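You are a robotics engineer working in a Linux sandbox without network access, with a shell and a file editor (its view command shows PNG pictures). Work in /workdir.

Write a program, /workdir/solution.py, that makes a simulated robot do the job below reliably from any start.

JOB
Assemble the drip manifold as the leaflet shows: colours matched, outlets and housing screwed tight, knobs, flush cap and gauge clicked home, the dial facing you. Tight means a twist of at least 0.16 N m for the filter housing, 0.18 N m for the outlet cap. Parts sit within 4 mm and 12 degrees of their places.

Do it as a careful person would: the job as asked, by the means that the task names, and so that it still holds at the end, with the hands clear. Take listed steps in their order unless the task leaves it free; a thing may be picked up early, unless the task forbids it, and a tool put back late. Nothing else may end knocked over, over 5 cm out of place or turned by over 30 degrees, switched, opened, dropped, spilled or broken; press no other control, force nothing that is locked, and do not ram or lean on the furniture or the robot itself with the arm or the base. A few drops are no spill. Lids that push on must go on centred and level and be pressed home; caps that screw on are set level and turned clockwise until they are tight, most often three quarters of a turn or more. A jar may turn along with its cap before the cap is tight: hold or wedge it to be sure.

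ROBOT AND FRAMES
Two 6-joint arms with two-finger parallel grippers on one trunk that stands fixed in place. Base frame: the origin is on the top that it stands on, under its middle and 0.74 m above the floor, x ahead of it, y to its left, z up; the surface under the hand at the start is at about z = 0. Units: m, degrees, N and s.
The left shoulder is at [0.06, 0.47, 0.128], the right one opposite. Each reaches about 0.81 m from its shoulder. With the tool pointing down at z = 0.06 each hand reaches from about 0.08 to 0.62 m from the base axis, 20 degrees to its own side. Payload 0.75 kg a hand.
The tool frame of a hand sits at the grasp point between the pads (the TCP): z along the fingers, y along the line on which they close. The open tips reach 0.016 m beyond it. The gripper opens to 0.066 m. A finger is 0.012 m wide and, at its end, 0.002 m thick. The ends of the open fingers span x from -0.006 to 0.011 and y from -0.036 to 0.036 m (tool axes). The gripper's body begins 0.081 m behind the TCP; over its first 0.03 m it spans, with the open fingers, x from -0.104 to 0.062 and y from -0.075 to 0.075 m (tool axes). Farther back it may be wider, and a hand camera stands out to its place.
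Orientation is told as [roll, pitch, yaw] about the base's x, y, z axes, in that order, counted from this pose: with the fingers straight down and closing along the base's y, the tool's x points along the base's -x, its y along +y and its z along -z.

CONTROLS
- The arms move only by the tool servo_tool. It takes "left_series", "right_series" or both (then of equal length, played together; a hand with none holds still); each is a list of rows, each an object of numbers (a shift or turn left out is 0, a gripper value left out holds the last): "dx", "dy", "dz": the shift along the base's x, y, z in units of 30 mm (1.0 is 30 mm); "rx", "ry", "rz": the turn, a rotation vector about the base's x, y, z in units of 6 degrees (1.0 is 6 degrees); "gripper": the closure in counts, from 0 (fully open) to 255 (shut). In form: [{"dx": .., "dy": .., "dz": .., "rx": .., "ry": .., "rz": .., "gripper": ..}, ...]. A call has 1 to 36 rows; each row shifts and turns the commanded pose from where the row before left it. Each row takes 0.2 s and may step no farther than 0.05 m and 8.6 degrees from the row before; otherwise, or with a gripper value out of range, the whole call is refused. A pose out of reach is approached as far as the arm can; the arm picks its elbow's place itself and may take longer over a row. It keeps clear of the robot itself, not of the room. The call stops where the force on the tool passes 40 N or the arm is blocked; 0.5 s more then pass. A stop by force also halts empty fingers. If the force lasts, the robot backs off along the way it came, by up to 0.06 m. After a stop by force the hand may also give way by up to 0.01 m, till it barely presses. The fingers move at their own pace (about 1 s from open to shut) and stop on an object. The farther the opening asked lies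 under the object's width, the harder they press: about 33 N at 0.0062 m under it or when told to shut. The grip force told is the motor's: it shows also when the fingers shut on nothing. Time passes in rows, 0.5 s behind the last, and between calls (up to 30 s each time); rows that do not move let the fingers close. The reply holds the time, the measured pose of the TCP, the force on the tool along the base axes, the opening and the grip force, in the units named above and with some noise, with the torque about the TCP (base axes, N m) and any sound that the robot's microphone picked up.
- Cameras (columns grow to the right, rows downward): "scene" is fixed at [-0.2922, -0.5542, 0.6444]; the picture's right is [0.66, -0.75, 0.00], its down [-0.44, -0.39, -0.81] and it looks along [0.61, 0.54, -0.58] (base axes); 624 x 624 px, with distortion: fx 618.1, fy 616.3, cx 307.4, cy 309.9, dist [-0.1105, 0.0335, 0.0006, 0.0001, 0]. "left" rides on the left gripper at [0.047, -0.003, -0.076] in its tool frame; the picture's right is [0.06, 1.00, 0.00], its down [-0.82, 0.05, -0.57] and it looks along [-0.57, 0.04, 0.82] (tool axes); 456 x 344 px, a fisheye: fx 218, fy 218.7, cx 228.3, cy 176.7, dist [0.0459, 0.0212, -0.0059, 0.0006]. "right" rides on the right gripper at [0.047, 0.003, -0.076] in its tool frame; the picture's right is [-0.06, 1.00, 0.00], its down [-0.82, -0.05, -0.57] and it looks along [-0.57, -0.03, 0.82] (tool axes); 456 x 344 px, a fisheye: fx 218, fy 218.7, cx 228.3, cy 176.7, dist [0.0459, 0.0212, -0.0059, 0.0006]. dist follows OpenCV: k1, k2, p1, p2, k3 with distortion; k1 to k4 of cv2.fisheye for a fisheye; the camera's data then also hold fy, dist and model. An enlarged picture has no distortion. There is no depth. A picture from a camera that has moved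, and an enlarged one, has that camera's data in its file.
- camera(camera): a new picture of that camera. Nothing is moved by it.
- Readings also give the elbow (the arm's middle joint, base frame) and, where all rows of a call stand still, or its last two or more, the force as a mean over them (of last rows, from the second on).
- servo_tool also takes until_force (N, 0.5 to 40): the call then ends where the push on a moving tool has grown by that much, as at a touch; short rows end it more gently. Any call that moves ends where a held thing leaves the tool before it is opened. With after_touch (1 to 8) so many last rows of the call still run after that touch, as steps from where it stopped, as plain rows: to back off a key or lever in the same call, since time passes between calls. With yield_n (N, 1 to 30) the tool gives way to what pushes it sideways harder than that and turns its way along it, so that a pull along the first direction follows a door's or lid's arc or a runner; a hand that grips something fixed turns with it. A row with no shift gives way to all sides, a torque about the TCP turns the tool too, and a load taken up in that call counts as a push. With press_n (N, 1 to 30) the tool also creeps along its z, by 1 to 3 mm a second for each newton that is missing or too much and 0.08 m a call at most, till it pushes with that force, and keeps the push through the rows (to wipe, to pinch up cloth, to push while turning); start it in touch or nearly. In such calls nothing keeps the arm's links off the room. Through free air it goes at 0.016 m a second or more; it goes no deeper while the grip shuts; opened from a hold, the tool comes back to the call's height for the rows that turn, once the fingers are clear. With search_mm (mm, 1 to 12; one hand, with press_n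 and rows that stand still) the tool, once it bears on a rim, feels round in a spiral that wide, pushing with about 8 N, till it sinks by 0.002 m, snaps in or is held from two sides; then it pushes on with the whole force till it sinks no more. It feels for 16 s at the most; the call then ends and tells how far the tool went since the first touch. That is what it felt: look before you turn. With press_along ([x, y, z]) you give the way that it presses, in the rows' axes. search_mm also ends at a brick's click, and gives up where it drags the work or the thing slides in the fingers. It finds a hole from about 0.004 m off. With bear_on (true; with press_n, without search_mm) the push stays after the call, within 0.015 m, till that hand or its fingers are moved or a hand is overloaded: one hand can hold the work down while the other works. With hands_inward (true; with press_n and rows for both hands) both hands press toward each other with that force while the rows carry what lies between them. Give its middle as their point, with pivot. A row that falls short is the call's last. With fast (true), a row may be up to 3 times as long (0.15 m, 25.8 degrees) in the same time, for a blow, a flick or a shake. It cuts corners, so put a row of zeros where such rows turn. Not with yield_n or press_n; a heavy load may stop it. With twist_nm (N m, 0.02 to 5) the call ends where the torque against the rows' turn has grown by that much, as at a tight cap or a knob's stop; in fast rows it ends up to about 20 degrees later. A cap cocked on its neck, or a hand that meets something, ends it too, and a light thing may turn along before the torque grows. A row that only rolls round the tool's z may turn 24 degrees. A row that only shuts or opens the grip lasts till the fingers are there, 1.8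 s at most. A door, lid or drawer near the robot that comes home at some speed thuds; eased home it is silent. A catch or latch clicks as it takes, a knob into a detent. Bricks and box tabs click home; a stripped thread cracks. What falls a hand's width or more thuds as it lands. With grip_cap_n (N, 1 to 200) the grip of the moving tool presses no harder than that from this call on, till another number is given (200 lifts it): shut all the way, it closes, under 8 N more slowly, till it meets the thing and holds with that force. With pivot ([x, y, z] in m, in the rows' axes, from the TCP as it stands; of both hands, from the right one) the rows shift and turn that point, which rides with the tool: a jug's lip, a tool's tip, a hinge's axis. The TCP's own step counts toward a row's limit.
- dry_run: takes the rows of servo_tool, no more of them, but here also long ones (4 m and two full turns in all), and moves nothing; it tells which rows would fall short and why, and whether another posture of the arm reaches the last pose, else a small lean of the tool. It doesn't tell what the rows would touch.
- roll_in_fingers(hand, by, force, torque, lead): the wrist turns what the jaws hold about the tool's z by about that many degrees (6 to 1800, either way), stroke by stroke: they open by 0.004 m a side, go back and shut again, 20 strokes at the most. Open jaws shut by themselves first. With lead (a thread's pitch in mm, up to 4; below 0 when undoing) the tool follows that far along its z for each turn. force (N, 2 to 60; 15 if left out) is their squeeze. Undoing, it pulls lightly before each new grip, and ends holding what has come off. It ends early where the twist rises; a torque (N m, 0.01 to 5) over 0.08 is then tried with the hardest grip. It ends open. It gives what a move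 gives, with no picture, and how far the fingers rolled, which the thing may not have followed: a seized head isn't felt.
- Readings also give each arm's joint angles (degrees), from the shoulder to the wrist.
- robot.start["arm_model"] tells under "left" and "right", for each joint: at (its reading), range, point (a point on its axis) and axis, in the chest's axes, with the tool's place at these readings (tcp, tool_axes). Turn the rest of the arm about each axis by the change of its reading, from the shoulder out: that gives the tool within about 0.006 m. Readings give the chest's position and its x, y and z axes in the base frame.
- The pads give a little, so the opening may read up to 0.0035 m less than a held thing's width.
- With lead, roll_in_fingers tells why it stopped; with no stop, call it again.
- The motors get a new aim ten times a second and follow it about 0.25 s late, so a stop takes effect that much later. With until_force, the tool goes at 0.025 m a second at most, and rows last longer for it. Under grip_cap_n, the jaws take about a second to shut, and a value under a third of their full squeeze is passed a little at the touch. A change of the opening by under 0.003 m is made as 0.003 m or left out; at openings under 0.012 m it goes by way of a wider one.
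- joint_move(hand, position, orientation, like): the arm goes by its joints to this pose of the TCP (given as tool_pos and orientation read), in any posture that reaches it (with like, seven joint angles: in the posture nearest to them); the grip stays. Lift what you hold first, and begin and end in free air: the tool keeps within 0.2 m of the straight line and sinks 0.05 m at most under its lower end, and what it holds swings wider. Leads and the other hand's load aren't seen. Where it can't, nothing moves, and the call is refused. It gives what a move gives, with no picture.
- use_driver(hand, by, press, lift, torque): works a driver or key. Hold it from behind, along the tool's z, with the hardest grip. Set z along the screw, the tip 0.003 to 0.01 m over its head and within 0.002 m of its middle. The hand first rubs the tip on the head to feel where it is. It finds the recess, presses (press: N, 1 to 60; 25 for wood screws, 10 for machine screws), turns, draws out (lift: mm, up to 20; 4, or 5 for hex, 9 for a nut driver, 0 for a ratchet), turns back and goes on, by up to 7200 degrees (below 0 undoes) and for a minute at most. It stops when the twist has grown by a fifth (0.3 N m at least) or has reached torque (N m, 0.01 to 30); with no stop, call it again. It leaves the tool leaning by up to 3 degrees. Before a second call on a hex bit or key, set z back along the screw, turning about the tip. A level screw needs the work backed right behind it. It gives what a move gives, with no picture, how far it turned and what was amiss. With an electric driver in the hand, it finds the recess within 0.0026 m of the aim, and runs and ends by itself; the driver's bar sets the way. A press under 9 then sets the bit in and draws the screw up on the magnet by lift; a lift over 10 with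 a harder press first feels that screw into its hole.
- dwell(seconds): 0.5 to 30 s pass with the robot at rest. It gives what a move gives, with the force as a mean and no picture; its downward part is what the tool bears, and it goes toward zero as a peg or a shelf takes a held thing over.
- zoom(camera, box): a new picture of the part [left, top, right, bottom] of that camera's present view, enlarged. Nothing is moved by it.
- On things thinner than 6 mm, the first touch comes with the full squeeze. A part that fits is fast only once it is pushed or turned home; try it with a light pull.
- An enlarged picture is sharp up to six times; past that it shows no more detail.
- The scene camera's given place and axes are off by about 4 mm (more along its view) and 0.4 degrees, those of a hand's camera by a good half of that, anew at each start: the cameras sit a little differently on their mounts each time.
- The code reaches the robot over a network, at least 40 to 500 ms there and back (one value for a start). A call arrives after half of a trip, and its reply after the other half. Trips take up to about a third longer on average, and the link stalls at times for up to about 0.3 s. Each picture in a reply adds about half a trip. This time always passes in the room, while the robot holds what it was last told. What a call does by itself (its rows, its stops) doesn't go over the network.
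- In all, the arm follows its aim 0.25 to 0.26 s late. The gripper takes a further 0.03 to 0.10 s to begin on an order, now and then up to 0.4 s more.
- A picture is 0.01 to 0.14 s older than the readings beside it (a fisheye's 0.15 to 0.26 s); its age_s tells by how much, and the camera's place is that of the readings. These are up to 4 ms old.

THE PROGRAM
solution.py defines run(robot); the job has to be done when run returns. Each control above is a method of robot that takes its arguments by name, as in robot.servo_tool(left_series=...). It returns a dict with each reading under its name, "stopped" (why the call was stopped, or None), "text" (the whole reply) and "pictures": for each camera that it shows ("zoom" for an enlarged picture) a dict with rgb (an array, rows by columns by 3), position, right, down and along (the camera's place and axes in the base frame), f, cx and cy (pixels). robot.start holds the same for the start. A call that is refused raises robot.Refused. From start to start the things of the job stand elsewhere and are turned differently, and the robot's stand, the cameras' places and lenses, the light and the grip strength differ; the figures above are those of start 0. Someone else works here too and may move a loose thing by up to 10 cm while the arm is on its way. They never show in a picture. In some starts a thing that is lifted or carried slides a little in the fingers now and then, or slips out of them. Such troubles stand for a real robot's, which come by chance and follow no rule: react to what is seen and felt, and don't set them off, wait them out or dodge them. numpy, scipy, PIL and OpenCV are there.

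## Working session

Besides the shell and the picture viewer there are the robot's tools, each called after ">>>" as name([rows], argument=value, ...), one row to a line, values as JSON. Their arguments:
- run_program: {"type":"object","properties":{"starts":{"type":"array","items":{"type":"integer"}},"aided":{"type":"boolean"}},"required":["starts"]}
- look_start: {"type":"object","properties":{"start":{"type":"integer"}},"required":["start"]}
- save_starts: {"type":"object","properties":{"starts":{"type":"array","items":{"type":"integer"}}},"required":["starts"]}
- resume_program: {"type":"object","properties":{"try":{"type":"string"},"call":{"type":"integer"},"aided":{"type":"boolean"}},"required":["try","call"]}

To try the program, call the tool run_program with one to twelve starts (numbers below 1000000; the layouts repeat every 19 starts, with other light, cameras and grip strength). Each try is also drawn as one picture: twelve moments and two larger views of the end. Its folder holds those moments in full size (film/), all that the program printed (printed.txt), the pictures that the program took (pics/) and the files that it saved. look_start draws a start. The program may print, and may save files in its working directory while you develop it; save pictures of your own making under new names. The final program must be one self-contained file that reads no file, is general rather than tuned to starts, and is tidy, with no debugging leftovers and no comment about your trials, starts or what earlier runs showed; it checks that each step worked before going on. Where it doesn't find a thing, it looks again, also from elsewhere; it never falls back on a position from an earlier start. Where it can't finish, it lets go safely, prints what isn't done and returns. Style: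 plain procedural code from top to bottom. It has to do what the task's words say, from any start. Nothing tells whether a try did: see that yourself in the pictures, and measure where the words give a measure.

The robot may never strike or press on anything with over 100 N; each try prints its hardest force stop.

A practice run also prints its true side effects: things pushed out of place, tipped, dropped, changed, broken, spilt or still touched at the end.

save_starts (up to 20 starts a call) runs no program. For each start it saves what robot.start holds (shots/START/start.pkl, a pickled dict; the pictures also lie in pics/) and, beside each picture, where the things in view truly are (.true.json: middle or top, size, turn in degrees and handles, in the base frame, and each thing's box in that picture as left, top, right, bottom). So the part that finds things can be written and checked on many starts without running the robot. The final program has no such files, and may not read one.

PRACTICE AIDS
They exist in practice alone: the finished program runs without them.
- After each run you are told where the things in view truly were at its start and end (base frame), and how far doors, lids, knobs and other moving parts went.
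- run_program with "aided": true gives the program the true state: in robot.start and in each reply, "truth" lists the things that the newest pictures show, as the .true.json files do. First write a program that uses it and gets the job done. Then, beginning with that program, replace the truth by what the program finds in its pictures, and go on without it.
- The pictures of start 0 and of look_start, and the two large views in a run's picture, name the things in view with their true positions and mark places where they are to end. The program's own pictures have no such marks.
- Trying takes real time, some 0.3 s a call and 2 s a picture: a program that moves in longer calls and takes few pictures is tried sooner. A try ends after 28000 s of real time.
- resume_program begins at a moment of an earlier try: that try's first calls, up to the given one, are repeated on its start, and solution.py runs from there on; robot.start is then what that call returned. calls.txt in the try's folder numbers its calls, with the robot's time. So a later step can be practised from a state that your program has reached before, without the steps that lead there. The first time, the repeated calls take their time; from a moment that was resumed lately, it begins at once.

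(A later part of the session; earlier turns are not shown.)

```bash
cd /workdir && cat src/s9_handle.py
```

```text
# ---------------------------------------------------------------- taking and setting down

HOVER = 0.06
DOUBTFUL = 0.3


def close_up(job, arm, thing, margin=0.025):
    radius = norm(np.ptp(shape_points(thing.shape), axis=0)) / 2 + margin
    return take_picture(job, arm, middle_of(job, thing), radius)


def holds(job, arm):
    return job.reply[arm.hand + '_opening'] > max(arm.width - 0.009, 0.0005)


def check_in_hand(job, arm, pic):
    """Makes sure that the held thing is still in the fingers, and measures how it sits there."""
    def fitted(shifts, turns):
        doubt = spread(shifts, turns, inv(thing.pose) @ shifted(z=TIP))
        return find_shape(pic, thing.shape, pic['tool'] @ thing.pose, backdrop_for(job, thing), doubt)

    thing = arm.held
    if not holds(job, arm):
        raise Trouble('the %s has left the fingers' % thing.kind)
    fit = fitted((2, 0.7, 2), (0.3, 0.3 if thing.kind in ROUND else 2, 0.3))
    if fit.match < 0.4:
        slid = fitted((6, 1, 6), (1, 8, 1))
        DEV.log('slid?', fit.match, slid.match, slid.count)  #D
        fit = slid if slid.match > 0.6 and slid.count > 25 else fit
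    DEV.case(job, arm, pic, 'hand ' + thing.kind); DEV.keep(pic); DEV.show(pic, 'hand ' + thing.kind)  #D
    if fit.match > 0.3:
        thing.pose = thing.pose @ from_twist(fit.twist)
    DEV.log('in hand', to_twist(thing.pose @ arm.grasp) / np.r_[[MM] * 3, [DEG] * 3], 'match', fit.match, fit.count)  #D


def shut_on(job, arm, thing, frame):
    """Shuts the fingers on a thing that stands at this pose."""
    width = set_grip(job, arm, 0)
    DEV.state(job, arm, 'shut')  #D
    if not max(arm.width - 0.005, 0.0005) < width < arm.width + 0.003:
        raise Trouble('the fingers did not get hold of the %s' % thing.kind)
    pose = inv(tool_pose(job, arm)) @ frame
    thing.pose = shifted(y=-carry(pose, arm.grasp[:3, 3])[1]) @ pose
    thing.arm, thing.base, arm.held = arm, None, thing


def look_closely(job, arm, thing, first):
    """Measures where a thing is, and makes sure that it is what it was taken for: less strictly after failures."""
    pic = close_up(job, arm, thing, 0.05 if thing.base else 0.025)
    DEV.case(job, arm, pic, 'look ' + thing.kind, i=job.things.index(thing))  #D
    if thing.base is job.board:
        return sight_board(job, arm, pic) or sight_board_again(job, arm, take_picture(job, arm))
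    match, lenience = refine(job, pic, thing.base or thing, 3 if first else 2), 0.93 ** job.failures
    sort_pixels(arm, pic)
    value, seen = likeness(pic, thing.shape, pose_of(job, thing))
    DEV.show(pic, 'look ' + thing.kind); DEV.log('look', match, 'likeness', value, seen)  #D
    if first and match < 0.25 * lenience or seen > 0.3 and value < (0.4 if thing.base else 0.72) * lenience:
        raise Trouble('what was taken for the %s does not look like it' % thing.kind)


def grip(job, plan):
    """Grips a thing as planned. Should that fail, the thing is left in doubt, to be looked for again."""
    arm, thing, seated = plan.arm, plan.thing, plan.thing.base is job.board
    thing.pose = thing.pose @ inv(pose_of(job, thing)) @ plan.start
    arm.grasp, arm.width = plan.grasp, plan.width
    DEV.log('TAKE', thing.colour, thing.kind, arm.hand, plan.start[:3, 3], 'cost', plan.cost, 'tilts', tilt_of(plan.start @ plan.grasp) / DEG, plan.tilt / DEG, 'room', plan.room / MM, 't', job.reply['clock'])  #D

    def grasp():
        return above_table(pose_of(job, thing) @ plan.grasp)

    make_way(job, arm)
    travel(job, arm, raised(arm, grasp(), HOVER), plan.opening)
    pic = take_picture(job, arm)
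    if seated:
        sight_board_again(job, arm, pic)
    elif thing.base:
        refine(job, pic, thing.base, 8)
    else:
        thing.trust = DOUBTFUL
        scan(job, arm, pic)
    DEV.case(job, arm, pic, 'hover ' + thing.kind); DEV.show(pic, 'hover ' + thing.kind)  #D
    if thing not in job.things or not is_near(pose_of(job, thing), plan.start, 0.025, 25 * DEG):
        raise Trouble('the %s is not where it was' % thing.kind)
    thing.trust = thing.trust if seated else DOUBTFUL
    for attempt in range(5):
        look_closely(job, arm, thing, attempt == 0)
        miss = difference(grasp(), tool_pose(job, arm))
        DEV.log('miss', miss[:3] / MM, miss[3:] / DEG)  #D
        if norm(miss[:2]) < 0.002 + 0.0005 * attempt and abs(miss[2]) < 0.0025 + 0.0002 * attempt:
            break
        if attempt == 4 or attempt == 0 and room_for(arm, obstacles(job, thing), grasp(), hand_points(plan.opening)) < 0:
            raise Trouble('the hand cannot get at the %s' % thing.kind)
        approach(job, arm, shifted(z=0 if attempt else 0.001) @ grasp(), 0.02 if attempt else 0.03, attempt > 0)
    thing.trust -= 0.3
    shut_on(job, arm, thing, pose_of(job, thing))
    thing.trust = 1.0


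def lift(job, arm):
    follow(job, arm, [raised(arm, tool_pose(job, arm), height) for height in (0.015, 0.03, 0.05)], 0.02)
    check_in_hand(job, arm, close_up(job, arm, arm.held))


def loosen(job, arm, base, pose):
    """Opens the fingers round the held thing, which then rests in a base, or on the table, at this pose."""
    thing = arm.held
    relax(job, arm)
    thing.arm, thing.base, thing.pose, arm.held = None, base, pose, None
    set_grip(job, arm, arm.width + 0.011)


def withdraw(job, arm):
    follow(job, arm, [raised(arm, tool_pose(job, arm), height) for height in (0.015, 0.035, HOVER)], 0.025)


def set_down(job, arm, frame):
    """Lowers the held thing on to the table and lets go of it there."""
    thing = arm.held
    travel(job, arm, raised(arm, frame @ inv(thing.pose), 0.04))
    check_in_hand(job, arm, close_up(job, arm, thing))
    approach(job, arm, shifted(z=0.004) @ within_reach(arm, frame @ inv(thing.pose)), 0.025)
    dip(job, arm, pose_of(job, thing)[2, 3] - frame[2, 3] + 0.004)
    DEV.state(job, arm, 'down', (pose_of(job, thing)[:3, 3] - frame[:3, 3]) / MM)  #D
    loosen(job, arm, None, moved_to(frame, np.r_[pose_of(job, thing)[:2, 3], frame[2, 3]]))
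    thing.trust = 0.8
    withdraw(job, arm)


# ---------------------------------------------------------------- putting a part in

def seat_of(job, place):
    return true_board(job.errors) @ place.frame


def offset_from(job, place):
    """Where the part's lower end is, told from where it belongs."""
    return pose_of(job, place.thing)[:3, 3] - seat_of(job, place)[:3, 3]


def over_seat(job, arm, place, height):
    """The tool's pose that holds its load so high over the seat."""
    return within_reach(arm, shifted(z=height) @ seat_of(job, place) @ inv(arm.held.pose))


def line_up(job, arm, place, height, tolerance):
    """Brings the held thing closely over its place, by what one picture shows of both."""
    for attempt in range(6):
        approach(job, arm, over_seat(job, arm, place, height + (0.0045 if attempt else 0.007)), again=attempt > 0)
        if attempt in (0, 3):
            pic = take_picture(job, arm, carry(seat_of(job, place), (0, 0, height + 0.01)), 0.06)
            sight_board(job, arm, pic)
            DEV.keep(pic)  #D
            check_in_hand(job, arm, pic)
        DEV.log('line up', offset_from(job, place) / MM - (0, 0, height / MM))  #D
        if norm(offset_from(job, place)[:2]) < tolerance * (1 + attempt / 6):
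            return
    if norm(offset_from(job, place)[:2]) > 0.004:
        raise Trouble('the %s cannot be brought over its place' % place.kind)


def scribble(job, arm, size):
    """Rubs the held thing quickly to and fro with the wrist, and sweeps it slowly across that."""
    joints, lead = joint_state(job, arm)
    tool = tool_pose(job, arm)
    ends = np.array([(pose_for(arm, joints + step) @ arm.held.pose)[:3, 3] for step in np.eye(7, 6, -1) * 1e-6])
    slopes = (ends[1:] - ends[0]).T / 1e-6 * (1, 1, 0, 1, 1, 0)
    along = unit(np.cross(tool[:3, 2], UP) if tilt_of(tool) > 20 * DEG else (ends[0] - arm.shoulder) * (1, 1, 0))
    slack = 0.0013 + 1.2 * GIVE @ (along @ slopes) ** 2
    rub = np.r_[0, 0, 0, np.linalg.pinv(slopes[:2, 3:5]) @ along[:2], 0] * (size + slack)
    sweep = np.linalg.pinv(slopes) @ np.cross(along, UP) * (size + 0.0013)
    shares = np.interp(range(33), (0, 8, 24, 32), (0, 1, -1, 0))
    commands, drag = [], 0
    for row, (share, step) in enumerate(zip(shares, np.diff(shares, prepend=0))):
        drag = np.clip(drag + 6 * step * sweep[1], PLAY[0, 1] - PLAY[1, 1], 0) * (row < 32)
        commands.append(joints + lead + rub * np.sin(row * np.pi / 2) + sweep * share + SHOULDER * drag)
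    servo(job, arm, rows_through(arm, commands) + STILL)


def sink(job, arm, place, firmly=False):
    """Lowers the held thing till it is in. If it catches on a rim, feels for the way, lightly at first."""
    height = aim = offset_from(job, place)[2]
    sizes = [0.001, 0.002, 0.0035]
    while height > place.inside and not has_clicked(job):
        if height - aim < 0.003:
            step = min(max(height - place.mouth + 0.003, 0.004), 0.008) if height > place.mouth - 0.007 else 0.006
            dip(job, arm, step)
            aim = min(aim, height + 0.003) - step
            DEV.state(job, arm, 'dip', offset_from(job, place) / MM, 'aim', aim / MM)  #D
        elif sizes:
            scribble(job, arm, sizes.pop(0))
            DEV.state(job, arm, 'scribbled', offset_from(job, place) / MM)  #D
        elif firmly:
            servo(job, arm, STILL * 3, press_n=8, press_along=DOWN, search_mm=4)
            DEV.state(job, arm, 'searched', offset_from(job, place) / MM)  #D
            aim, firmly = offset_from(job, place)[2], False
        else:
            return False
        height = offset_from(job, place)[2]
    if height - aim < 0.003 and not place.click:
        dip(job, arm, 0.005)
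    DEV.state(job, arm, 'sunk', offset_from(job, place) / MM)  #D
    return True


def put_in(job, arm, place):
    """Carries the held thing to its place and lowers it in."""
    travel(job, arm, raised(arm, over_seat(job, arm, place, place.entry), 0.03))
    job.heard, place.turned = '', 0.0
    DEV.checkpoint(job, 'over ' + place.kind)  #D
    for attempt in range(3):
        sight_board_again(job, arm, take_picture(job, arm))
        if place.entry > place.mouth:
            line_up(job, arm, place, place.entry, 0.0025)
        line_up(job, arm, place, place.mouth, 0.001)
        sunk = sink(job, arm, place, attempt > 0)
        allow_for_sliding(job)
        if sunk:
            return
        relax(job, arm)
        follow(job, arm, [over_seat(job, arm, place, place.entry + 0.015)], 0.02)
    raise Trouble('the %s would not go in' % place.kind)


# ---------------------------------------------------------------- making it fast

PITCH, THREAD = 0.002, 0.0062
TIGHT = 0.3           # N m, which leaves room for the error of the reading


def has_clicked(job):
    return 'snap' in job.heard or 'click' in job.heard


def press(job, arm, forces):
    """Presses straight down, ever harder, till something clicks. Tells whether it did."""
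    for force in forces:
        if not has_clicked(job):
            servo(job, arm, STILL * 12, press_n=force, press_along=DOWN)
            DEV.state(job, arm, 'pressed', force, job.heard)  #D
    return has_clicked(job)


def press_on_top(job, arm, place):
    """Presses a part home with the shut fingertips. Tells whether it clicked."""
    top = shape_points(place.thing.shape)[:, 2].max()
    over = moved_to(tool_pose(job, arm), carry(pose_of(job, place.thing), (0, 0, top + 0.006))) @ shifted(z=-TIP)
    set_grip(job, arm, 0.004)
    for attempt in range(2):
        approach(job, arm, over, again=attempt > 0)
    dip(job, arm, 0.008)
    clicked = press(job, arm, (20, 26, 30))
    relax(job, arm)
    withdraw(job, arm)
    set_grip(job, arm, 0.066)
    return clicked


def go_round(job, arm, place, angle, pitch=0.0, push=0.0, pace=8.3, **options):
    """Turns the hand clockwise about the seat's axis, following a thread. Tells how far it got."""
    tool, seat = tool_pose(job, arm), seat_of(job, place)
    path = [shifted(z=-pitch * by / (2 * np.pi)) @ turned_about(seat, by) @ tool
            for by in np.linspace(0, angle, 2 + int(abs(angle) / (pace * DEG)))[1:]]
    commands = commands_for(job, arm, [joints_at(job, arm, pose) for pose in path])
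    commands[1:] = [command + SHOULDER * push for command in commands[1:]]
    servo(job, arm, rows_through(arm, commands, turn=8.55) + STILL * 2, **options)
    short = -difference(path[-1], tool_pose(job, arm))[5] * np.sign(angle)
    return angle - np.sign(angle) * ((short + 20 * DEG) % (2 * np.pi) - 20 * DEG)


def regrip(job, arm, place, by, height):
    """Lets go of a part in its place, goes round it and grips it again."""
    thing = arm.held
    loosen(job, arm, job.board, place.frame @ shifted(z=height))
    go_round(job, arm, place, by)
    sight_board_again(job, arm, take_picture(job, arm))
    spin = heading((inv(seat_of(job, place)) @ tool_pose(job, arm) @ inv(arm.grasp))[:, 0])
    frame = seat_of(job, place) @ shifted(z=height) @ turned(z=spin)
    for attempt in range(3):
        miss = difference(frame @ arm.grasp, tool_pose(job, arm))
        DEV.log('regrip', miss[:3] / MM, miss[3:] / DEG)  #D
        if norm(miss[:2]) < 0.0025 and abs(miss[2]) < 0.004 and norm(miss[3:]) < 2.5 * DEG:
            break
        approach(job, arm, frame @ arm.grasp, 0.012, attempt > 0)
    shut_on(job, arm, thing, frame)


def turn_in_place(job, arm, place):
    """Turns a part that sits loosely in its place till it faces the right way, and grips it afresh."""
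    for _ in range(3):
        angle = difference(pose_of(job, place.thing), seat_of(job, place))[5]
        DEV.state(job, arm, 'to turn', angle / DEG)  #D
        if abs(angle) < 4 * DEG:
            return
        go_round(job, arm, place, angle, pace=4)
        allow_for_sliding(job)
        regrip(job, arm, place, 0, offset_from(job, place)[2])
    raise Trouble('the %s would not turn' % place.kind)


def screw(job, arm, place):
    """Turns the held part clockwise, stroke by stroke, till it is tight. Tells whether it got tight."""
    hand = hand_points(min(arm.width + 0.011, 0.066))
    back, forth = free_turn(arm, obstacles(job, place.thing), seat_of(job, place), arm.grasp, hand)
    at = 0
    DEV.log('strokes', back / DEG, forth / DEG)  #D
    for _ in range(int(2200 * DEG / max(forth - back, 45 * DEG)) + 1):
        by = go_round(job, arm, place, forth - at, PITCH, 0.3 * DEG, twist_nm=0.25)
        at, place.turned = at + by, place.turned + by
        DEV.state(job, arm, 'stroke', by / DEG, 'total', place.turned / DEG, offset_from(job, place) / MM, (job.reply['stopped'] or '')[:60])  #D
        if job.reply['stopped'] and place.turned < 1.5 * 360 * DEG:      # too early to be tight, so it is cocked
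            by = go_round(job, arm, place, back - at, PITCH)
            at, place.turned = at + by, place.turned + by
            continue
        if job.reply['stopped']:
            at += go_round(job, arm, place, 12 * DEG, pace=2)
            DEV.state(job, arm, 'tightened')  #D
            if job.reply[arm.hand + '_wrist_torque'][2] > TIGHT:
                return True
        regrip(job, arm, place, back - at, max(THREAD - place.turned * PITCH / (2 * np.pi), 0))
        at = back
    return False


def height_seen(job, arm, place):
    """Looks at a part that was put in its place. Tells how high over its seat it is, if it is there at all."""
    thing, pic = place.thing, close_up(job, arm, place.thing, 0.035)
    sight_board(job, arm, pic)
    DEV.case(job, arm, pic, 'check ' + thing.kind, i=job.things.index(thing)); DEV.keep(pic)  #D
    doubt = spread((0.4, 0.4, 3), (0.7, 0.7, 0.01) if thing.kind in ROUND else (0.7, 3, 4))
    fit = max((fit_shape(pic, thing.shape, shifted(z=height) @ seat_of(job, place), backdrop_for(job, thing), doubt,
                         (16, 12, 8, 6, 4, 3)) for height in (0, 0.005, 0.01)), key=lambda fit: fit.match)
    DEV.keep(pic); DEV.show(pic, 'check ' + thing.kind); DEV.log('check', fit.match, fit.count, to_twist(inv(seat_of(job, place)) @ fit.pose) / np.r_[[MM] * 3, [DEG] * 3])  #D
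    return fit.pose[2, 3] - seat_of(job, place)[2, 3] if fit.match > 0.25 else np.inf


def finish(job, arm, place):
    """Clicks or screws home the part that the hand holds in its place, lets go of it and checks it."""
    rests = not (place.twist or place.click)
    fast = rests or (screw(job, arm, place) if place.twist else press(job, arm, (20, 26, 30)))
    allow_for_sliding(job)
    loosen(job, arm, job.board, place.frame)
    height = height_seen(job, arm, place)
    if rests and place.kind in ROUND and height > 0.002:      # a light part may cling to a finger
        dip(job, arm, 0.003)
        set_grip(job, arm, arm.width + 0.03)
        height = height_seen(job, arm, place)
    withdraw(job, arm)
    if rests:
        fast = height < (0.004 if place.kind in ROUND else 0.009) and height_seen(job, arm, place) < 0.012
    elif place.click and not fast and place.kind in ROUND and height < np.inf:
        fast = press_on_top(job, arm, place)
    place.done = fast
    if not fast:
        place.thing.pose = place.frame @ shifted(z=np.clip(height, 0, place.mouth) if height < np.inf else 0)
        raise Trouble('the %s is not home' % place.kind)
```

```bash
cd /workdir && cat src/sa_survey.py src/sb_run.py
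```

```text
# ---------------------------------------------------------------- getting to know the table

# Views for the left hand, mirrored for the right: x, y, z (m), yaw and lean (degrees).
BOARD_VIEWS = [(0.33, 0.03, 0.22, 0, 0), (0.38, 0.12, 0.19, -90, 0), (0.32, 0.1, 0.18, -45, 25), (0.36, 0.1, 0.19, 50, 0)]
SPARE_VIEWS = [(0.38, 0.08, 0.2, 0, 0), (0.28, 0.05, 0.22, -20, 10), (0.36, 0.2, 0.22, -30, 0)]
TABLE_VIEWS = [(0.44, 0.38, 0.2, 0, -10), (0.38, 0.5, 0.2, -30, -25), (0.32, 0.5, 0.2, -30, -15),
               (0.32, 0.44, 0.2, 0, -25), (0.26, 0.36, 0.2, -30, -25), (0.2, 0.28, 0.2, 30, -25),
               (0.15, 0.28, 0.2, 0, -15), (0.2, 0.2, 0.2, 30, -25), (0.15, 0.06, 0.2, 0, -25)]


def view_pose(arm, x, y, z, yaw, lean):
    return within_reach(arm, pointing((x, y * arm.side, z), yaw * arm.side * DEG, lean * DEG))


def view_from(job, arm, *view):
    make_way(job, arm)
    travel(job, arm, view_pose(arm, *view), 0.066)
    pic = take_picture(job, arm)
    DEV.case(job, arm, pic, 'view')  #D
    return pic


def find_labels(job, arm, pic):
    """Finds the manifold roughly, by its row of four coloured labels, and reads their colours."""
    masks = np.dstack([vivid(arm, pic), sort_pixels(arm, pic) == SORTS.index('board')]).astype(np.float32)
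    cell, best = 0.004, (0, None, None)
    grid = np.moveaxis(np.mgrid[0.15:0.6:cell, -0.5:0.45:cell, BOARD_TOP * MM:1:1], 0, -1)[:, :, 0]
    for yaw in np.arange(-24, 25, 2) * DEG:
        u, v = np.moveaxis(pixels_of(pic, carry(turned(z=yaw), grid)).astype(np.float32), -1, 0)
        shares = np.array([cv2.blur(cv2.remap(mask, u, v, cv2.INTER_NEAREST), (13, 5)) for mask in masks.transpose(2, 0, 1)])
        labels = np.array([np.roll(shares[:-1], round(-y * MM / cell), 2) for y in LINES])
        beside = sum(np.roll(shares[-1], round(-y * MM / cell), 1) for y in (PORT_Y, FILTER_Y))
        score = np.sqrt(labels.max(0).clip(0)).sum(0) + np.sqrt(labels.max(1).clip(0)).sum(0) + beside
        row, column = np.unravel_index(score.argmax(), score.shape)
        if score[row, column] > best[0]:
            origin = carry(turned(z=yaw), grid[row, column] - (LABEL_X * MM, 0, 0))
            best = score[row, column], np.r_[origin[:2], yaw], labels[:, :, row, column]
    _, pose, shares = best
    DEV.log('labels', pose, shares.max(1), shares.argmax(1))  #D
    if pose is None or shares.max(1).min() < 0.15 or len(set(shares.argmax(1))) < len(LINES):
        return False
    job.labels = [list(COLOURS)[number] for number in shares.argmax(1)]
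    job.board.shape = manifold_shape(job.labels)
    job.errors[:3] = pose
    job.doubt[:3], job.doubt[:, :3] = 0, 0
    job.doubt[:3, :3] = np.diag([0.02, 0.02, 4 * DEG]) ** 2
    return True


def find_leaflet(job, views):
    """The leaflet behind the manifold: the leaning sheet that best covers the white pixels and none of the table's."""
    eyes, along, white = [], [], []
    for arm, pic in views:
        pixels = np.indices(pic['hidden'].shape)[::-1, ::5, ::5].reshape(2, -1).T
        sorts, spots = sort_pixels(arm, pic)[pixels[:, 1], pixels[:, 0]], at_height(pic, pixels, 0)
        telling = (sorts == SORTS.index('white')) & (abs(spots[:, 1]) < 0.5) & (spots[:, 0] < 0.8)
        telling = (telling | (sorts == SORTS.index('table'))) & (spots[:, 0] > job.errors[0] + 0.075)
        along.append(spots[telling] - pic['pose'][:3, 3])
        eyes.append(np.tile(pic['pose'][:3, 3], (telling.sum(), 1)))
        white.append(sorts[telling] == SORTS.index('white'))
    eyes, along, white = np.vstack(eyes), np.vstack(along), np.concatenate(white)

    def sheet(values):
        x, y, yaw, tilt = values * (0.01, 0.01, DEG, 3 * DEG)
        return true_board(job.errors) @ shifted(0.12 + x, y - 0.05) @ turned(z=yaw) @ turned(y=30 * DEG + tilt)

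    def misfit(values):
        back = inv(sheet(values))
        eye, ray = carry(back, eyes), along @ back[:3, :3].T
        hit = eye - ray * (eye[:, :1] / np.maximum(ray[:, :1], 1e-6))
        inside = np.minimum(0.213 - abs(hit[:, 1]), 0.15 - abs(hit[:, 2] - 0.15))
        return np.tanh(inside / 0.003) @ np.where(white, -1, 1) + values @ values

    pose = sheet(minimize(misfit, np.zeros(4), method='Powell', options={'xtol': 0.02}).x)
    DEV.log('leaflet', pose[:3, 3], np.arccos(pose[2, 2]) / DEG)  #D
    prop = placed([box(WHITE, 50, 250, -220, 220, 0, 60)], shifted(*pose[:3, 3]) @ turned(z=heading(pose[:, 0])))
    return placed([box(WHITE, -3, 5, -220, 220, 0, 300)], pose) + prop


def find_rack(job, views):
    """The markers' rack: the long wooden block that best agrees with all pictures. Its x points away from the robot."""
    pics = [bare_table(job, arm, pic) for arm, pic in views]
    racks = [guess for pic in pics for guess in candidates_in(job, pic, ['wood']) if guess.kind == 'rack']
    if not racks:
        return None
    rack = max(racks, key=lambda guess: sum(np.prod(likeness(pic, guess.shape, guess.pose)) for pic in pics))
    pics = [pic for pic in pics if likeness(pic, rack.shape, rack.pose)[1] > 0.3]
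    rack.trust = 1 + climb(job, pics, rack, (3, 2, 1, 0.5, 0.25)) / max(len(pics), 1)
    rack.pose = rack.pose @ turned(z=np.pi * (rack.pose[0, 0] < 0))
    return rack


def markers_in(job, arm, pic, rack):
    """The markers that a picture shows in the rack's slots."""
    pixels = np.argwhere(~pic['hidden'][::2, ::2])[:, ::-1] * 2
    flags = [placed(part_shape('marker', 'red'), inv(pic['pose']) @ rack.pose @ slot)[1] for slot in RACK_SLOTS]
    which, hues = cast(flags, rays(pic, pixels), np.zeros(3))[2], vivid(arm, pic)[pixels[:, 1], pixels[:, 0]]
    hues &= (sort_pixels(arm, pic)[pixels[:, 1], pixels[:, 0]] != SORTS.index('wood'))[:, None]
    shares = np.array([hues[which == slot].sum(0) / max((which == slot).sum(), 100) for slot in range(len(flags))])
    DEV.log('markers', shares.max(0), shares.argmax(0))  #D
    return [new_thing('marker', colour, RACK_SLOTS[share.argmax()], rack)
            for colour, share in zip(COLOURS, shares.T) if share.max() > 0.3]


def find_markers(job, views):
    """Finds the rack, then looks at the markers' faces for their colours and exact places. Tells if all are there."""
    job.things = [thing for thing in job.things if thing.kind != 'rack' and thing.base in (None, job.board)]
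    others, rack = list(job.things), find_rack(job, views)
    if not rack:
        return False
    job.rack_spot, arm = rack.pose[:3, 3], min(job.arms, key=lambda arm: norm(arm.shoulder - rack.pose[:3, 3]))
    for back, height in ((0.06, 0.2), (0.1, 0.19), (0.02, 0.22)):
        make_way(job, arm)
        travel(job, arm, within_reach(arm, rack.pose @ pointing((-back, 0, height), 0, 10 * DEG)), 0.066)
        pic = take_picture(job, arm, carry(rack.pose, (0, 0, 0.06)), 0.11)
        job.things = others + [rack] + markers_in(job, arm, pic, rack)
        match = refine(job, pic, rack, 5)
        DEV.log('rack', rack.pose[:3, 3] / MM, heading(rack.pose[:, 0]) / DEG, 'match', match)  #D
        DEV.show(pic, 'markers'); DEV.case(job, arm, pic, 'markers')  #D
        if match > 0.3 and {thing.colour for thing in job.things if thing.kind == 'marker'} == set(COLOURS):
            return True
    return False


def survey(job, aside):
    """Calibrates both arms on the manifold and finds everything that is on the table."""
    views, job.things = [], []
    for arm in job.arms:
        sightings = 0
        for view in np.add(BOARD_VIEWS + SPARE_VIEWS, (aside, aside, 0, 0, 0)):
            views.append((arm, view_from(job, arm, *view)))
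            if job.labels or find_labels(job, *views[-1]):
                sightings += sight_board(job, *views[-1], 45)
            if sightings == len(BOARD_VIEWS):
                break
        if sightings < 2:
            job.labels = None
            raise Trouble('the manifold was not found')
        views += [(arm, view_from(job, arm, *view)) for view in np.add(TABLE_VIEWS, (0, aside, 0, 0, 0))]
    for arm, pic in views:
        place_picture(job, arm, pic)
    job.fixtures = own_parts(job) + find_leaflet(job, views)
    if not find_markers(job, views):
        raise Trouble('the rack with the markers was not found')
    for arm, pic in views:
        scan(job, arm, pic)
    DEV.things(job)  #D


def get_to_know(job):
    """Surveys the table, from other viewpoints if need be."""
    for aside in (0, 0.03, -0.03):
        try:
            return survey(job, aside)
        except Trouble as trouble:
            print('%s; looking again' % trouble)
            DEV.log('TROUBLE', trouble)  #D
    raise Trouble('the things of the job were not found')


def own_parts(job):
    """The robot's post and the feet of its arms."""
    post = [rod(GREY, 54, 0, 50), rod(BLACK, 44, 50, 125)]
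    post += placed([rod(BLACK, 26, 0, 400)], shifted(z=0.1) @ turned(y=-20 * DEG))
    return post + [solid for arm in job.arms
                   for solid in placed([rod(BLACK, 110, 0, 25), rod(BLACK, 100, 25, 175)], shifted(*arm.shoulder[:2]))]


def new_job(robot):
    robot = Rec(robot)  #D
    return Record(robot=robot, reply=robot.start, heard='', arms=[new_arm(robot.start, hand) for hand in HANDS],
                  errors=np.zeros(45), doubt=np.diag(np.r_[1, 1, 1, ARM_DOUBT, ARM_DOUBT] ** 2), labels=None,
                  board=Record(shape=[], base=None), lost=False, things=[], fixtures=[], places=[], aim=None,
                  failures=0, last_seen=np.zeros(3), rack_spot=np.zeros(3))


# ---------------------------------------------------------------- the job

# Heights (mm) of each part's lower end: at home, surely inside, at the rim, and clear of everything.
HEIGHTS = {'knob': (47, 52, 56, 56), 'insert': (62.5, 68, 78, 78), 'cap': (68, 76, 86.7, 86.7),
           'screen': (58, 65, 74.2, 74.2), 'housing': (62.4, 71.5, 74.2, 116), 'flush cap': (121.5, 126, 131.4, 131.4),
           'gauge': (58.5, 65, 72.2, 72.2), 'marker': (17.5, 28, 42.3, 42.3)}


def new_place(kind, colour, x, y):
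    """A place, with the side on which the hand's camera sees most of the manifold and how much that counts."""
    seat, inside, mouth, entry = np.array(HEIGHTS[kind]) * MM
    frame = shifted(x * MM, y * MM, seat)
    frames, camera, view = ([frame @ spin for spin in SPINS], (-1, 0, 0), 0.6) if kind in ROUND else ([frame], (0, -1, 0), 2)
    return Record(kind=kind, colour=colour, frame=frame, frames=frames, camera=camera, view=view,
                  inside=inside - seat, mouth=mouth - seat, entry=entry - seat, turned=0.0,
                  click=kind in ('knob', 'flush cap', 'gauge'), twist=kind in ('cap', 'housing'), thing=None, done=False)


def leaflet_steps(job):
    """The places on the manifold, in the leaflet's order."""
    lines = list(zip(job.labels, LINES))
    return ([new_place('knob', None, VALVE_X, y) for _, y in lines]
            + [new_place('insert', colour, 0, y) for colour, y in lines]
            + [new_place('cap', None, 0, y) for _, y in lines]
            + [new_place(kind, None, 0, FILTER_Y) for kind in ('screen', 'housing', 'flush cap')]
            + [new_place('gauge', None, 0, PORT_Y)]
            + [new_place('marker', colour, RAIL_X, y) for colour, y in lines])


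def serving_arms(job, place):
    """The arms that reach a place well, the nearer one first."""
    def distance(arm):
        return norm((seat_of(job, place)[:3, 3] - arm.shoulder)[:2])

    near, far = sorted(job.arms, key=distance)
    limit = 0.56 if place.twist else 0.61 if place.kind in ROUND else 0.8
    return [near, far] if distance(far) < limit else [near]


def bringing_arms(job, place):
    """The gauge lies on its dial, so it goes in sideways, with its back to the arm. It must then be free to turn."""
    def turnable(arm):
        gauge = new_thing('gauge', None, place.frames[0] @ turned(z=arm.side * 90 * DEG), job.board)
        plan = plan_move(job, arms, gauge, [true_board(job.errors) @ place.frames[0]], place)
        return plan and plan.cost < 28

    arms = serving_arms(job, place)
    return place.kind == 'gauge' and list(filter(turnable, arms)) or arms


def plan_mounting(job, thing, place):
    """A move to the place. A gauge that stands in it sideways may have to be turned in steps."""
    frames = [true_board(job.errors) @ frame for frame in place.frames]
    if thing.kind == 'gauge' and not is_upright(thing.pose):
        frames = [frames[0] @ turned(z=yaw * DEG) for yaw in (90, 80, -90, -80)]
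        return plan_move(job, bringing_arms(job, place), thing, frames, place)
    for rest in (0, 0.3, 0.6) if thing.kind == 'gauge' else (0,):
        ends = [frame @ turned(z=rest * heading(thing.pose[:, 0])) for frame in frames]
        plan = plan_move(job, serving_arms(job, place), thing, ends, place)
        if plan:
            return plan
    return None


def mount(job, plan, place):
    arm, thing, seated = plan.arm, plan.thing, plan.thing.base is job.board
    grip(job, plan)
    place.frame, place.thing = inv(true_board(job.errors)) @ plan.end, thing
    if seated:
        turn_in_place(job, arm, place)
        sink(job, arm, place)
    else:
        lift(job, arm)
        put_in(job, arm, place)
    if thing.kind not in ROUND and abs(heading(place.frame[:, 0])) > 4 * DEG:
        loosen(job, arm, job.board, place.frame @ shifted(z=offset_from(job, place)[2]))
        height_seen(job, arm, place)  #D
        withdraw(job, arm)
    else:
        finish(job, arm, place)


def prepare(job, thing, place):
    """Sets a thing down anew: upright if it can be, and where the arm that mounts it can take it."""
    pose, arms, plan = pose_of(job, thing), bringing_arms(job, place), None
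    arm = arms[0] if thing.kind in ROUND else min(arms, key=lambda arm: norm(arm.shoulder - pose[:3, 3]))
    if thing.kind in ROUND and pose[2, 2] > -0.7:
        plan = plan_setting_down(job, thing, arm, 0)
    if not plan and not is_upright(pose):
        plan = plan_setting_down(job, thing, arm, max(KINDS[thing.kind][1][:2], key=abs))
    if not plan:
        thing.trust -= 0.3
        raise Trouble('there is no way to take the %s' % thing.kind)
    grip(job, plan)
    lift(job, plan.arm)
    set_down(job, plan.arm, plan.end)
    thing.moves += 1


def suitable(job, place):
    return [thing for thing in job.things if (thing.kind, thing.colour) == (place.kind, place.colour)
            and thing.base is not job.board and thing.trust > 0.45]


def views_near(job, spot):
    """All viewpoints, a little aside after each failure, in the order of how well they show a spot."""
    def distance(option):
        arm, view = option
        return norm(spot - at_height(dict(arm.lens, pose=view_pose(arm, *view) @ arm.mount), (arm.lens['cx'], 90), 0))

    aside = np.r_[np.sin(2.4 * job.failures), np.cos(2.4 * job.failures), 0, 0, 0] * 0.025
    return sorted(product(job.arms, np.add(TABLE_VIEWS + BOARD_VIEWS + SPARE_VIEWS, aside)), key=distance)


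def look_for(job, place):
    """Looks the table over, first near where the last thing went missing, till a part for the place turns up."""
    if place.kind == 'marker':
        find_markers(job, [(arm, view_from(job, arm, *view)) for arm, view in views_near(job, job.rack_spot)[:6]])
    for arm, view in views_near(job, job.last_seen):
        if any(thing.trust > 0.7 for thing in suitable(job, place)):
            return
        pic = view_from(job, arm, *view)
        sight_board(job, arm, pic)
        scan(job, arm, pic)
        DEV.things(job)  #D
    for thing in job.things:      # it may have been mistaken for another thing, so the next look judges all anew
        if is_loose(thing) and thing.kind != 'rack':
            thing.trust = min(thing.trust, 0.69)


def advance(job, place):
    """Makes the next move towards having the right part home in a place."""
    thing, arm = place.thing, serving_arms(job, place)[0]
    if thing in job.things and thing.base is job.board and thing.trust < 0.45:
        job.things.remove(thing)
    if thing not in job.things or thing.base is not job.board:
        if not any(thing.trust > 0.65 for thing in suitable(job, place)):
            look_for(job, place)
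        if not suitable(job, place):
            raise Trouble('no %s is to be seen' % place.kind)
        thing = min(suitable(job, place),
                    key=lambda thing: norm(middle_of(job, thing) - arm.shoulder) + 3 * max(0.8 - thing.trust, 0))
    job.last_seen = middle_of(job, thing)
    plan = plan_mounting(job, thing, place) if is_upright(thing.pose) or thing.kind not in ROUND else None
    if plan and (thing.base or thing.moves > 1 or (plan.tilt < 32 * DEG if thing.kind in ROUND else plan.cost < 30)):
        mount(job, plan, place)
    else:
        prepare(job, thing, place)


def put_aside(job, arm):
    """Sets the held thing down on a free spot, in the first way of resting that its grasp allows."""
    thing, hand = arm.held, hand_points(min(arm.width + 0.011, 0.066))
    tilts = sorted(KINDS[thing.kind][1], key=lambda tilt: abs(np.cos(tilt * DEG) - pose_of(job, thing)[2, 2]))
    for tilt, spot in product(tilts + [0], free_spots(job, thing, arm)[:60:5]):
        rest = resting(thing.shape, turned(y=tilt * DEG))
        frame = best_frame(arm, obstacles(job), [spot @ spin @ rest for spin in SPINS], arm.grasp, hand)[1]
        if frame is not None:
            return set_down(job, arm, frame)
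    raise Trouble('there is no room for the %s' % thing.kind)


def recover(job):
    """Empties the hands and takes them up. What has left the fingers is forgotten, to be looked for."""
    for arm in job.arms:
        thing = arm.held
        place = next((place for place in job.places if place.thing is thing and not place.done), None)
        if thing and not holds(job, arm):
            job.things.remove(thing)
            job.last_seen, thing.arm, arm.held = tool_pose(job, arm)[:3, 3], None, None
        elif thing and place and norm(offset_from(job, place)) < place.inside:
            loosen(job, arm, job.board, place.frame @ shifted(z=max(offset_from(job, place)[2], 0)))
        elif thing:
            relax(job, arm)
            withdraw(job, arm)
            put_aside(job, arm)
        if tool_pose(job, arm)[2, 3] < OVERHEAD + 0.02:
            set_grip(job, arm, max(job.reply[arm.hand + '_opening'], arm.width + 0.011))
            withdraw(job, arm)
    for view in BOARD_VIEWS + SPARE_VIEWS:
        if job.lost:
            pic = view_from(job, job.arms[0], *view)
            job.lost = not (sight_board(job, job.arms[0], pic, 45)
                            or find_labels(job, job.arms[0], pic) and sight_board(job, job.arms[0], pic, 45))


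def fill(job, place):
    """Gets the right part home in a place. A pose at which a step has failed is avoided from then on."""
    troubled, job.failures = False, 0
    for _ in range(16):
        try:
            if troubled:
                recover(job)
            troubled, job.aim = False, None
            advance(job, place)
        except Trouble as trouble:
            print('%s; trying again' % trouble)
            troubled, job.failures = True, job.failures + 1
            if job.aim:
                job.aim[0].failed.append(job.aim[1])
            DEV.log('TROUBLE', trouble); DEV.checkpoint(job, 'trouble')  #D
        if place.done:
            return
    raise Trouble('the %s could not be fitted' % place.kind)


def stand_back(job):
    """Lets go of whatever is held and takes both hands clear."""
    for _ in range(3):
        try:
            recover(job)
            for arm in job.arms:
                travel(job, arm, rest_pose(arm), 0.066)
            return
        except Trouble as trouble:
            print(trouble)


def run(robot):
    job = new_job(robot)
    try:
        get_to_know(job)
        job.places = leaflet_steps(job)
        for place in job.places:
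            DEV.checkpoint(job, 'STEP %d %s' % ([other is place for other in job.places].index(True), place.kind))  #D
            fill(job, place)
    except Trouble as trouble:
        print('Giving up: %s.' % trouble)
    stand_back(job)
    undone = [' '.join(filter(None, (place.colour, place.kind))) for place in job.places if not place.done]
    if undone or not job.places:
        print('Not done: %s.' % (', '.join(undone) or 'the whole assembly'))
    else:
        print('The manifold is assembled.')
```

```bash
cd /workdir && cat dev/t47.py; echo ------; cat dev/t49.py; echo ------; cat dev/off.py; echo ------; cat dev/t16.py; echo -----; cat exp/common.py; echo ----; cat exp/e13.py
```

```text
from off import *
import re
def swing_seen(arm, pic):
    thing, angles = arm.held, np.arange(-20, 20, 0.1) * DEG
    corner = max((0, -0.007, 0), (0, 0.007, 0), key=lambda point: carry(thing.pose, point)[0])
    swings = [shifted(z=TIP) @ turned(y=angle) @ shifted(z=-TIP) for angle in angles]
    pixels = pixels_of(pic, carry(pic['tool'], [carry(swing @ thing.pose, corner) for swing in swings]))
    tint = np.array(COLOURS[thing.colour])
    amount = colours_at(pic, pixels[None])[0] @ unit(tint - tint.mean())
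    drop = (np.roll(amount, 4) - np.roll(amount, -4)) * in_view(pic, pixels) * np.exp(-(angles / (15 * DEG)) ** 2)
    k=drop[4:-4].argmax()+4
    return swings[k], angles[k]/DEG, drop[k], pixels[k], np.max(np.where(abs(np.arange(400)-k)>12,drop,0)[4:-4])
fs=sorted(glob.glob('/workdir/runs/03[36]_*/cases/*_hand_marker.pkl'))
ims=[]
for f in fs:
    job,arm,pic,kw=case(f); thing=arm.held; n=int(f.split('/')[-1][:4]); run=f.split('/')[-3]
    if arm.width>0.01: continue
    txt=open(f.rsplit('/',2)[0]+'/dev.txt').read()
    first='line up' not in ''.join(l for l in txt.split('\n') if l.startswith(f'#{n} '))
    if first: pose=nominal=thing.pose
    thing.pose=pose
    doubt=spread((.02,0.7,.02),(0.3,.01,0.3),inv(pose)@shifted(z=TIP)); bd=backdrop_for(job,thing)
    fit=find_shape(pic,thing.shape,pic['tool']@pose,bd,doubt); thing.pose=pose@from_twist(fit.twist)
    sw,a,d,px,second=swing_seen(arm,pic); pose=sw@thing.pose
    print(run[2:],n,'L' if first else ' ',round(tilt_of(pic['tool'])/DEG),(inv(nominal)@pose)[:3,3]*1e3,'a %.1f drop %.0f second %.0f match %.2f'%(a,d,second,fit.match))
    im=np.clip(pic['rgb']*1.3,0,255).astype(np.uint8); u,v=px.round().astype(int); im[v,u-12:u-5]=255; im[v,u+5:u+12]=255
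    im=np.pad(im,((40,60),(30,30),(0,0))); im=cv2.resize(im[v:v+100,u:u+60],None,fx=1.5,fy=1.5); cv2.putText(im,run[-2:]+' %d'%n,(0,10),0,.4,(255,255,0)); ims.append(im)
mont(ims,20,'/workdir/tmp/m.png')
------
from off import *
job=upgrade(SimpleNamespace(**pickle.load(open('/workdir/runs/036_start35/cp/573.pkl','rb'))))
for t in job.things:
    if is_loose(t): print(t.kind,t.pose[:3,3],t.pose[:3,2],round(t.trust,2))
t=[t for t in job.things if t.kind=='housing'][0]; print(true_board(job.errors)[:3,3])
solids=obstacles(job,t)
for w,g in grasps_of(t):
  for fr in alike(t,t.pose):
    tool=above_table(fr@g)
    if tilt_of(tool)<67*DEG: print('%.0f'%(tilt_of(tool)/DEG),'axis %.0f'%(angle_between(tool[:3,2],-fr[:3,2])/DEG),[(in_range(a,tool,.02),round(room_for(a,solids,tool,hand_points(w+.012))/MM),(joints_for(a,tool)/DEG).round()) for a in job.arms])
------
import sys; sys.path.insert(0,'/workdir'); sys.path.insert(0,'/workdir/dev')
import pickle, json, glob, time, os
from solution import *
DEV.Solid=Solid; DEV.Record=Record; from types import SimpleNamespace
np.set_printoptions(precision=2,suppress=True,linewidth=220)
def truth(s):
    T={}
    for f in glob.glob(f'/workdir/shots/{s%19}/pics/*.true.json'):
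        for t in json.load(open(f))['things']: T[(t['name'],tuple(t['centre']))]=t
    return list(T.values())
class Fake:
    def camera(s,camera): return {'pictures':{camera:s.pic}}
def newjob(start):
    job=SimpleNamespace(robot=Fake(),reply=start,arms=[new_arm(start,h) for h in HANDS],errors=np.zeros(45),things=[])
    job.doubt=np.diag(np.r_[.02,.02,.05,ARM_DOUBT,ARM_DOUBT]**2); job.manifold=manifold_shape(list(COLOURS)); return job
def trueboard(s):
    m=[t for t in truth(s) if t['name']=='drip manifold'][0]
    return shifted(*m['centre'])@turned(z=(m['yaw']+90)*DEG)@shifted(.012,.022,-.039)
def mont(ims,cols,out):
    h=max(i.shape[0] for i in ims); w=max(i.shape[1] for i in ims); M=np.zeros((h*((len(ims)+cols-1)//cols),w*cols,3),np.uint8)
    for k,i in enumerate(ims): M[k//cols*h:k//cols*h+i.shape[0],k%cols*w:k%cols*w+i.shape[1]]=i
    cv2.imwrite(out,M[...,::-1])
def edge_of_mask(im,pic):
    e=cv2.morphologyEx(pic['hidden'].astype(np.uint8),cv2.MORPH_GRADIENT,np.ones((2,2),np.uint8))>0; im[e]=(255,255,0); return im
def case(f):
    d,arm,pic,kw=pickle.load(open(f,'rb')); job=upgrade(SimpleNamespace(**d)); place_picture(job,arm,pic); return job,arm,pic,kw
def verbose(): DEV.log=lambda *a: print(*[np.round(x,2) if isinstance(x,(float,np.ndarray)) else x for x in a])
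def sortim(sorts):
    pal=np.array(list(PALETTE.values())+[(0,0,0),(255,0,255)],float); pal[SORTS.index('white')]=(200,200,200)
    return np.clip(pal[sorts]*1.3,0,255).astype(np.uint8)
------
from t14 import *
import solution
A=sys.argv[1:]
if A[0] in '01': A=[d for d in ALL if d[:3]!='032'][int(A[0])::2]
for d in A:
    s,job,V=setup(d)
    for arm,pic in V: scan(job,arm,pic)
    out=[]; solution.print=lambda *a:0
    def note(plan,star): out.append('%s%s/%.0f/%.0f/%.0f'%(plan.arm.hand[0],star,tilt_of(plan.start@plan.grasp)/DEG,plan.tilt/DEG,plan.cost))
    def mo(job,plan,place):
        t=plan.thing; note(plan,''); t.base=job.board; t.pose=place.frame=inv(true_board(job.errors))@plan.end; place.thing=t
        place.done=t.kind in ROUND or abs(heading(place.frame[:,0]))<.2
        if place.twist: plan.arm.grasp,plan.arm.width=plan.grasp,plan.width; out.append('(%.0f)'%(np.ptp(free_turn(plan.arm,obstacles(job,t),plan.end,plan.grasp,hand_points(plan.width+.011)))/DEG))
        if t.kind=='gauge': out.append('(yaw %.0f room %.0f)'%(heading(place.frame[:,0])/DEG,plan.room/MM))
    def gr(job,plan): note(plan,'*'); plan.thing.pose=plan.end; plan.thing.trust=1
    solution.mount=mo; solution.grip=gr; solution.lift=solution.set_down=solution.recover=lambda *a:0; solution.look_for=lambda *a:out.append('LOOK'); t0=time.time()
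    for p in leaflet_steps(job):
        out.append('|'+p.kind[:3])
        try: fill(job,p)
        except Trouble: out.append('FAIL')
    print(s,round(time.time()-t0),' '.join(out))
-----
import pickle, json, glob, os
DEV.Solid=Solid; DEV.Record=Record
def dev_start(): return int(os.getcwd().split('start')[-1].split('_')[0])
def dev_resume(robot,run,call):
    job=Record(**pickle.load(open(glob.glob(f'/workdir/runs/{run:03d}_start{dev_start()}/cp/{call}.pkl')[0],'rb'))); job.robot=Rec(robot,call); return job
def upgrade(job):
    if hasattr(job,'manifold'): job.board.shape=job.manifold; job.board.base=None; job.lost=False; del job.manifold
    for t in job.things: t.shape=part_shape(t.kind,t.colour)
    for a in job.arms: vars(a).setdefault('failed',[])
    for k,v in dict(aim=None,failures=0,rack_spot=next((t.pose[:3,3] for t in job.things if t.kind=='rack'),np.zeros(3))).items(): vars(job).setdefault(k,v)
    return job
def dev_go(robot,run,call):
    job=upgrade(dev_resume(robot,run,call)); new=leaflet_steps(job)
    for p,q in zip(job.places,new):
        q.done,q.thing,q.turned=p.done,p.thing,p.turned
        if p.thing and p.thing.base is job.board: q.frame=p.thing.pose=moved_to(p.frame,q.frame[:3,3])
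    job.places=new
    for t in job.things:
        if t.kind=='marker' and t.base and t.base.__dict__.get('kind')=='rack': t.pose=min(RACK_SLOTS,key=lambda x:abs(x[0,3]-t.pose[0,3]))
    return job

def work(job):
    try:
        for k,place in enumerate(job.places):
            if not place.done:
                DEV.checkpoint(job,'STEP %d %s'%(k,place.kind)); fill(job,place)
    except Trouble as trouble: print('Giving up',trouble)
    stand_back(job)
----
def run(robot):
    job=new_job(robot); get_to_know(job); job.places=leaflet_steps(job); DEV.checkpoint(job,'STEP 0 knob')
    place=job.places[12]; SQUEEZE['screen']=200; GRIPS['screen']=([(26,51)],[(26,40)])
    try: fill(job,place)
    except Trouble as t: print(t); return
    thing=place.thing; V=[(51,200),(34,200),(52,200),(30,200)]*3+[(43,200)]*5
    for tips,force in V:
        GRIPS['screen']=([(26,tips)],[(26,40)]); SQUEEZE['screen']=force
        try:
            plan=plan_mounting(job,thing,place); arm=plan.arm; grip(job,plan); w=job.reply[arm.hand+'_opening']; place.frame=inv(true_board(job.errors))@plan.end
            follow(job,arm,[raised(arm,tool_pose(job,arm),.008)],.02); sink(job,arm,place)
            tip=(tool_pose(job,arm)[2,3]-TIP-seat_of(job,place)[2,3])/MM; w2=job.reply[arm.hand+'_opening']
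            loosen(job,arm,job.board,place.frame); h=height_seen(job,arm,place); out=[h]
            for k in range(2):
                if h is not None and h<.0012: break
                if k: dip(job,arm,.003)
                set_grip(job,arm,.056+.01*k)
                h=height_seen(job,arm,place); out.append(h)
            DEV.log('RESULT',tips,force,'tip',tip,'open',w/MM,w2/MM,[None if x is None else round(float(x)/MM,1) for x in out]); withdraw(job,arm)
        except Trouble as t:
            DEV.log('RESULT trouble',t); recover(job); break
    stand_back(job)
```

```bash
cd /workdir && cat dev/hooks.py; cat build.py; cat tmp/sum.sh; cat tmp/sub.py; du -sh runs; df -h . | tail -1
```

```text
import pickle, numpy as np, cv2, time, os
def mk(*a): return DEV.Solid(*a)
def mr(): return DEV.Record()
class P(pickle.Pickler):
    def reducer_override(s,o): return (mk,tuple(o)) if type(o).__name__=='Solid' else (mr,(),vars(o)) if type(o).__name__=='Record' else NotImplemented
class Dev:
    n=0; on=False; last=None; ims=[]; f=None; rob=None; k=0
    def log(s,*a):
        if not s.on: return
        if s.f is None: s.f=open('dev.txt','w')
        t=[(np.array2string(np.asarray(x,float),precision=2,suppress_small=True,max_line_width=300) if isinstance(x,(np.ndarray,list)) and np.asarray(x).dtype.kind in 'fi' else f'{x:.2f}' if isinstance(x,float) else str(x)) for x in a]
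        s.f.write(f'#{s.calls()} '+' '.join(t)+'\n'); s.f.flush()
    def things(s,job): s.log('things',' '.join(f"{t.colour or ''} {t.kind}{t.pose[:2,3].round(2)}/{np.degrees(np.arccos(np.clip(t.pose[2,2],-1,1))):.0f}/{t.trust:.2f}" for t in job.things if not t.base))
    def state(s,job,arm,tag,*a):
        r=job.reply; h=arm.hand; s.log(tag,*a,'t',r['clock'],'F',np.array(r.get(h+'_mean force',r[h+'_ft_force'])),'T',np.array(r[h+'_wrist_torque']),'open',r[h+'_opening']*1e3,r[h+'_grip_force'])
    def calls(s): return s.n
    def overlay(s,pic,uv,good): pic['_ov']=(uv,good)
    def keep(s,pic): pic.setdefault('_ovs',[]).append(pic.pop('_ov',(np.zeros((0,2)),np.zeros(0,bool))))
    def draw(s,pic):
        if '_ov' in pic: s.keep(pic)
        im=np.clip(pic['rgb'].astype(np.float32)*1.25,0,255).astype(np.uint8)
        for uv,good in pic.get('_ovs',[]):
            for p,g in zip(uv,good):
                if abs(p).max()<2000: cv2.circle(im,(int(round(p[0])),int(round(p[1]))),0 if g else 1,(0,255,0) if g else (255,0,255),-1)
        return im
    def show(s,pic,tag):
        if not s.on: return
        os.makedirs('ov',exist_ok=True); s.k+=1
        cv2.imwrite(f'ov/{pic.get("_n",0):04d}_{tag.replace(" ","_")}.jpg',s.draw(pic)[...,::-1],[1,88])
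    def case(s,job,arm,pic,tag,**kw):
        if not s.on: return
        d={k:v for k,v in vars(job).items() if k!='robot'}; p={k:v for k,v in pic.items() if k not in('rays','sorts','_ovs','_ov','hidden')}; p['soft']={}
        os.makedirs('cases',exist_ok=True); f=open(f'cases/{pic.get("_n",0):04d}_{tag.replace(" ","_")}.pkl','wb'); P(f).dump((d,arm,p,kw)); f.close()
    def checkpoint(s,job,tag):
        if not s.on: return
        d={k:v for k,v in vars(job).items() if k!='robot'}
        os.makedirs('cp',exist_ok=True); f=open(f'cp/{s.n}.pkl','wb'); P(f).dump(d); f.close(); s.log('CHECKPOINT',tag,'t',round(time.time()-s.t0),'cpu',round(time.process_time()))
DEV=Dev(); DEV.t0=time.time()
class Rec:
    def __init__(s,robot,n=0):
        s.r=robot; s.start=robot.start; s.Refused=robot.Refused; s.f=open('log.pkl','wb'); DEV.n=n; DEV.on=True; s._w('start',{},robot.start)
    def _w(s,n,kw,r):
        r=dict(r)
        if 'pictures' in r: r['pictures']={c:{k:(v if k!='rgb' else None) for k,v in p.items()} for c,p in r['pictures'].items()}
        r.pop('scene',0); r.pop('left',0); r.pop('right',0); r.pop('zoom',0)
        pickle.dump((n,kw,r),s.f); s.f.flush()
    def __getattr__(s,n):
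        fn=getattr(s.r,n)
        def g(**kw):
            try: r=fn(**kw)
            except s.Refused as e:
                DEV.log('REFUSED',n,e); raise
            DEV.n+=1; s._w(n,kw,r)
            for p in r.get('pictures',{}).values(): p['_n']=DEV.n
            return r
        return g
import sys,glob,re
mode=sys.argv[1]; out=sys.argv[2] if len(sys.argv)>2 and sys.argv[2]!='-' else 'solution.py'
src=''.join(open(f).read().rstrip('\n')+'\n\n' for f in sorted(glob.glob('/workdir/src/s*.py')))
lines=[]
for l in src.split('\n'):
    if l.endswith('#D'):
        if mode=='final': continue
    lines.append(l)
src='\n'.join(lines).rstrip('\n')+'\n'
src=re.sub(r'\n{2,}(# -{20,})',r'\n\n\n\1',src)
if mode!='final':
    src=src.replace("import cv2\n","import sys; sys.path.insert(0,'/workdir/dev')\nfrom hooks import DEV, Rec\nimport cv2\n",1)
    for f in sys.argv[3:]: src+='\n'+open(f).read()
open('/workdir/'+out,'w').write(src)
for d in /workdir/runs/$1_*; do echo "== ${d##*/} $(tail -1 $d/printed.txt | cut -c1-80)"; grep -E "TROUBLE" $d/dev.txt | sed 's/TROUBLE //; s/: stopped in row.*limit/ /; s/ (the readings.*//' | cut -c1-110 | head -${2:-8}; done
def sub(f,a,b):
    f='/workdir/src/'+f if '/' not in f else f
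    s=open(f).read(); assert s.count(a)>=1,(f,a); open(f,'w').write(s.replace(a,b,1))
def func(f,name,new):
    import re
    f='/workdir/src/'+f if '/' not in f else f
    s=open(f).read(); m=re.search(r'^def '+name+r'\(.*?(?=^\S|\Z)',s,re.S|re.M); assert m,name
    m=re.compile(r'^def '+name+r'\(.*?\n(?=\S|\Z)',re.S|re.M).search(s)
    open(f,'w').write(s[:m.start()]+(new.strip('\n')+'\n\n\n' if new else '')+s[m.end():])
6.6G	runs
/dev/vda        252G  8.4G   73G  11% /
```

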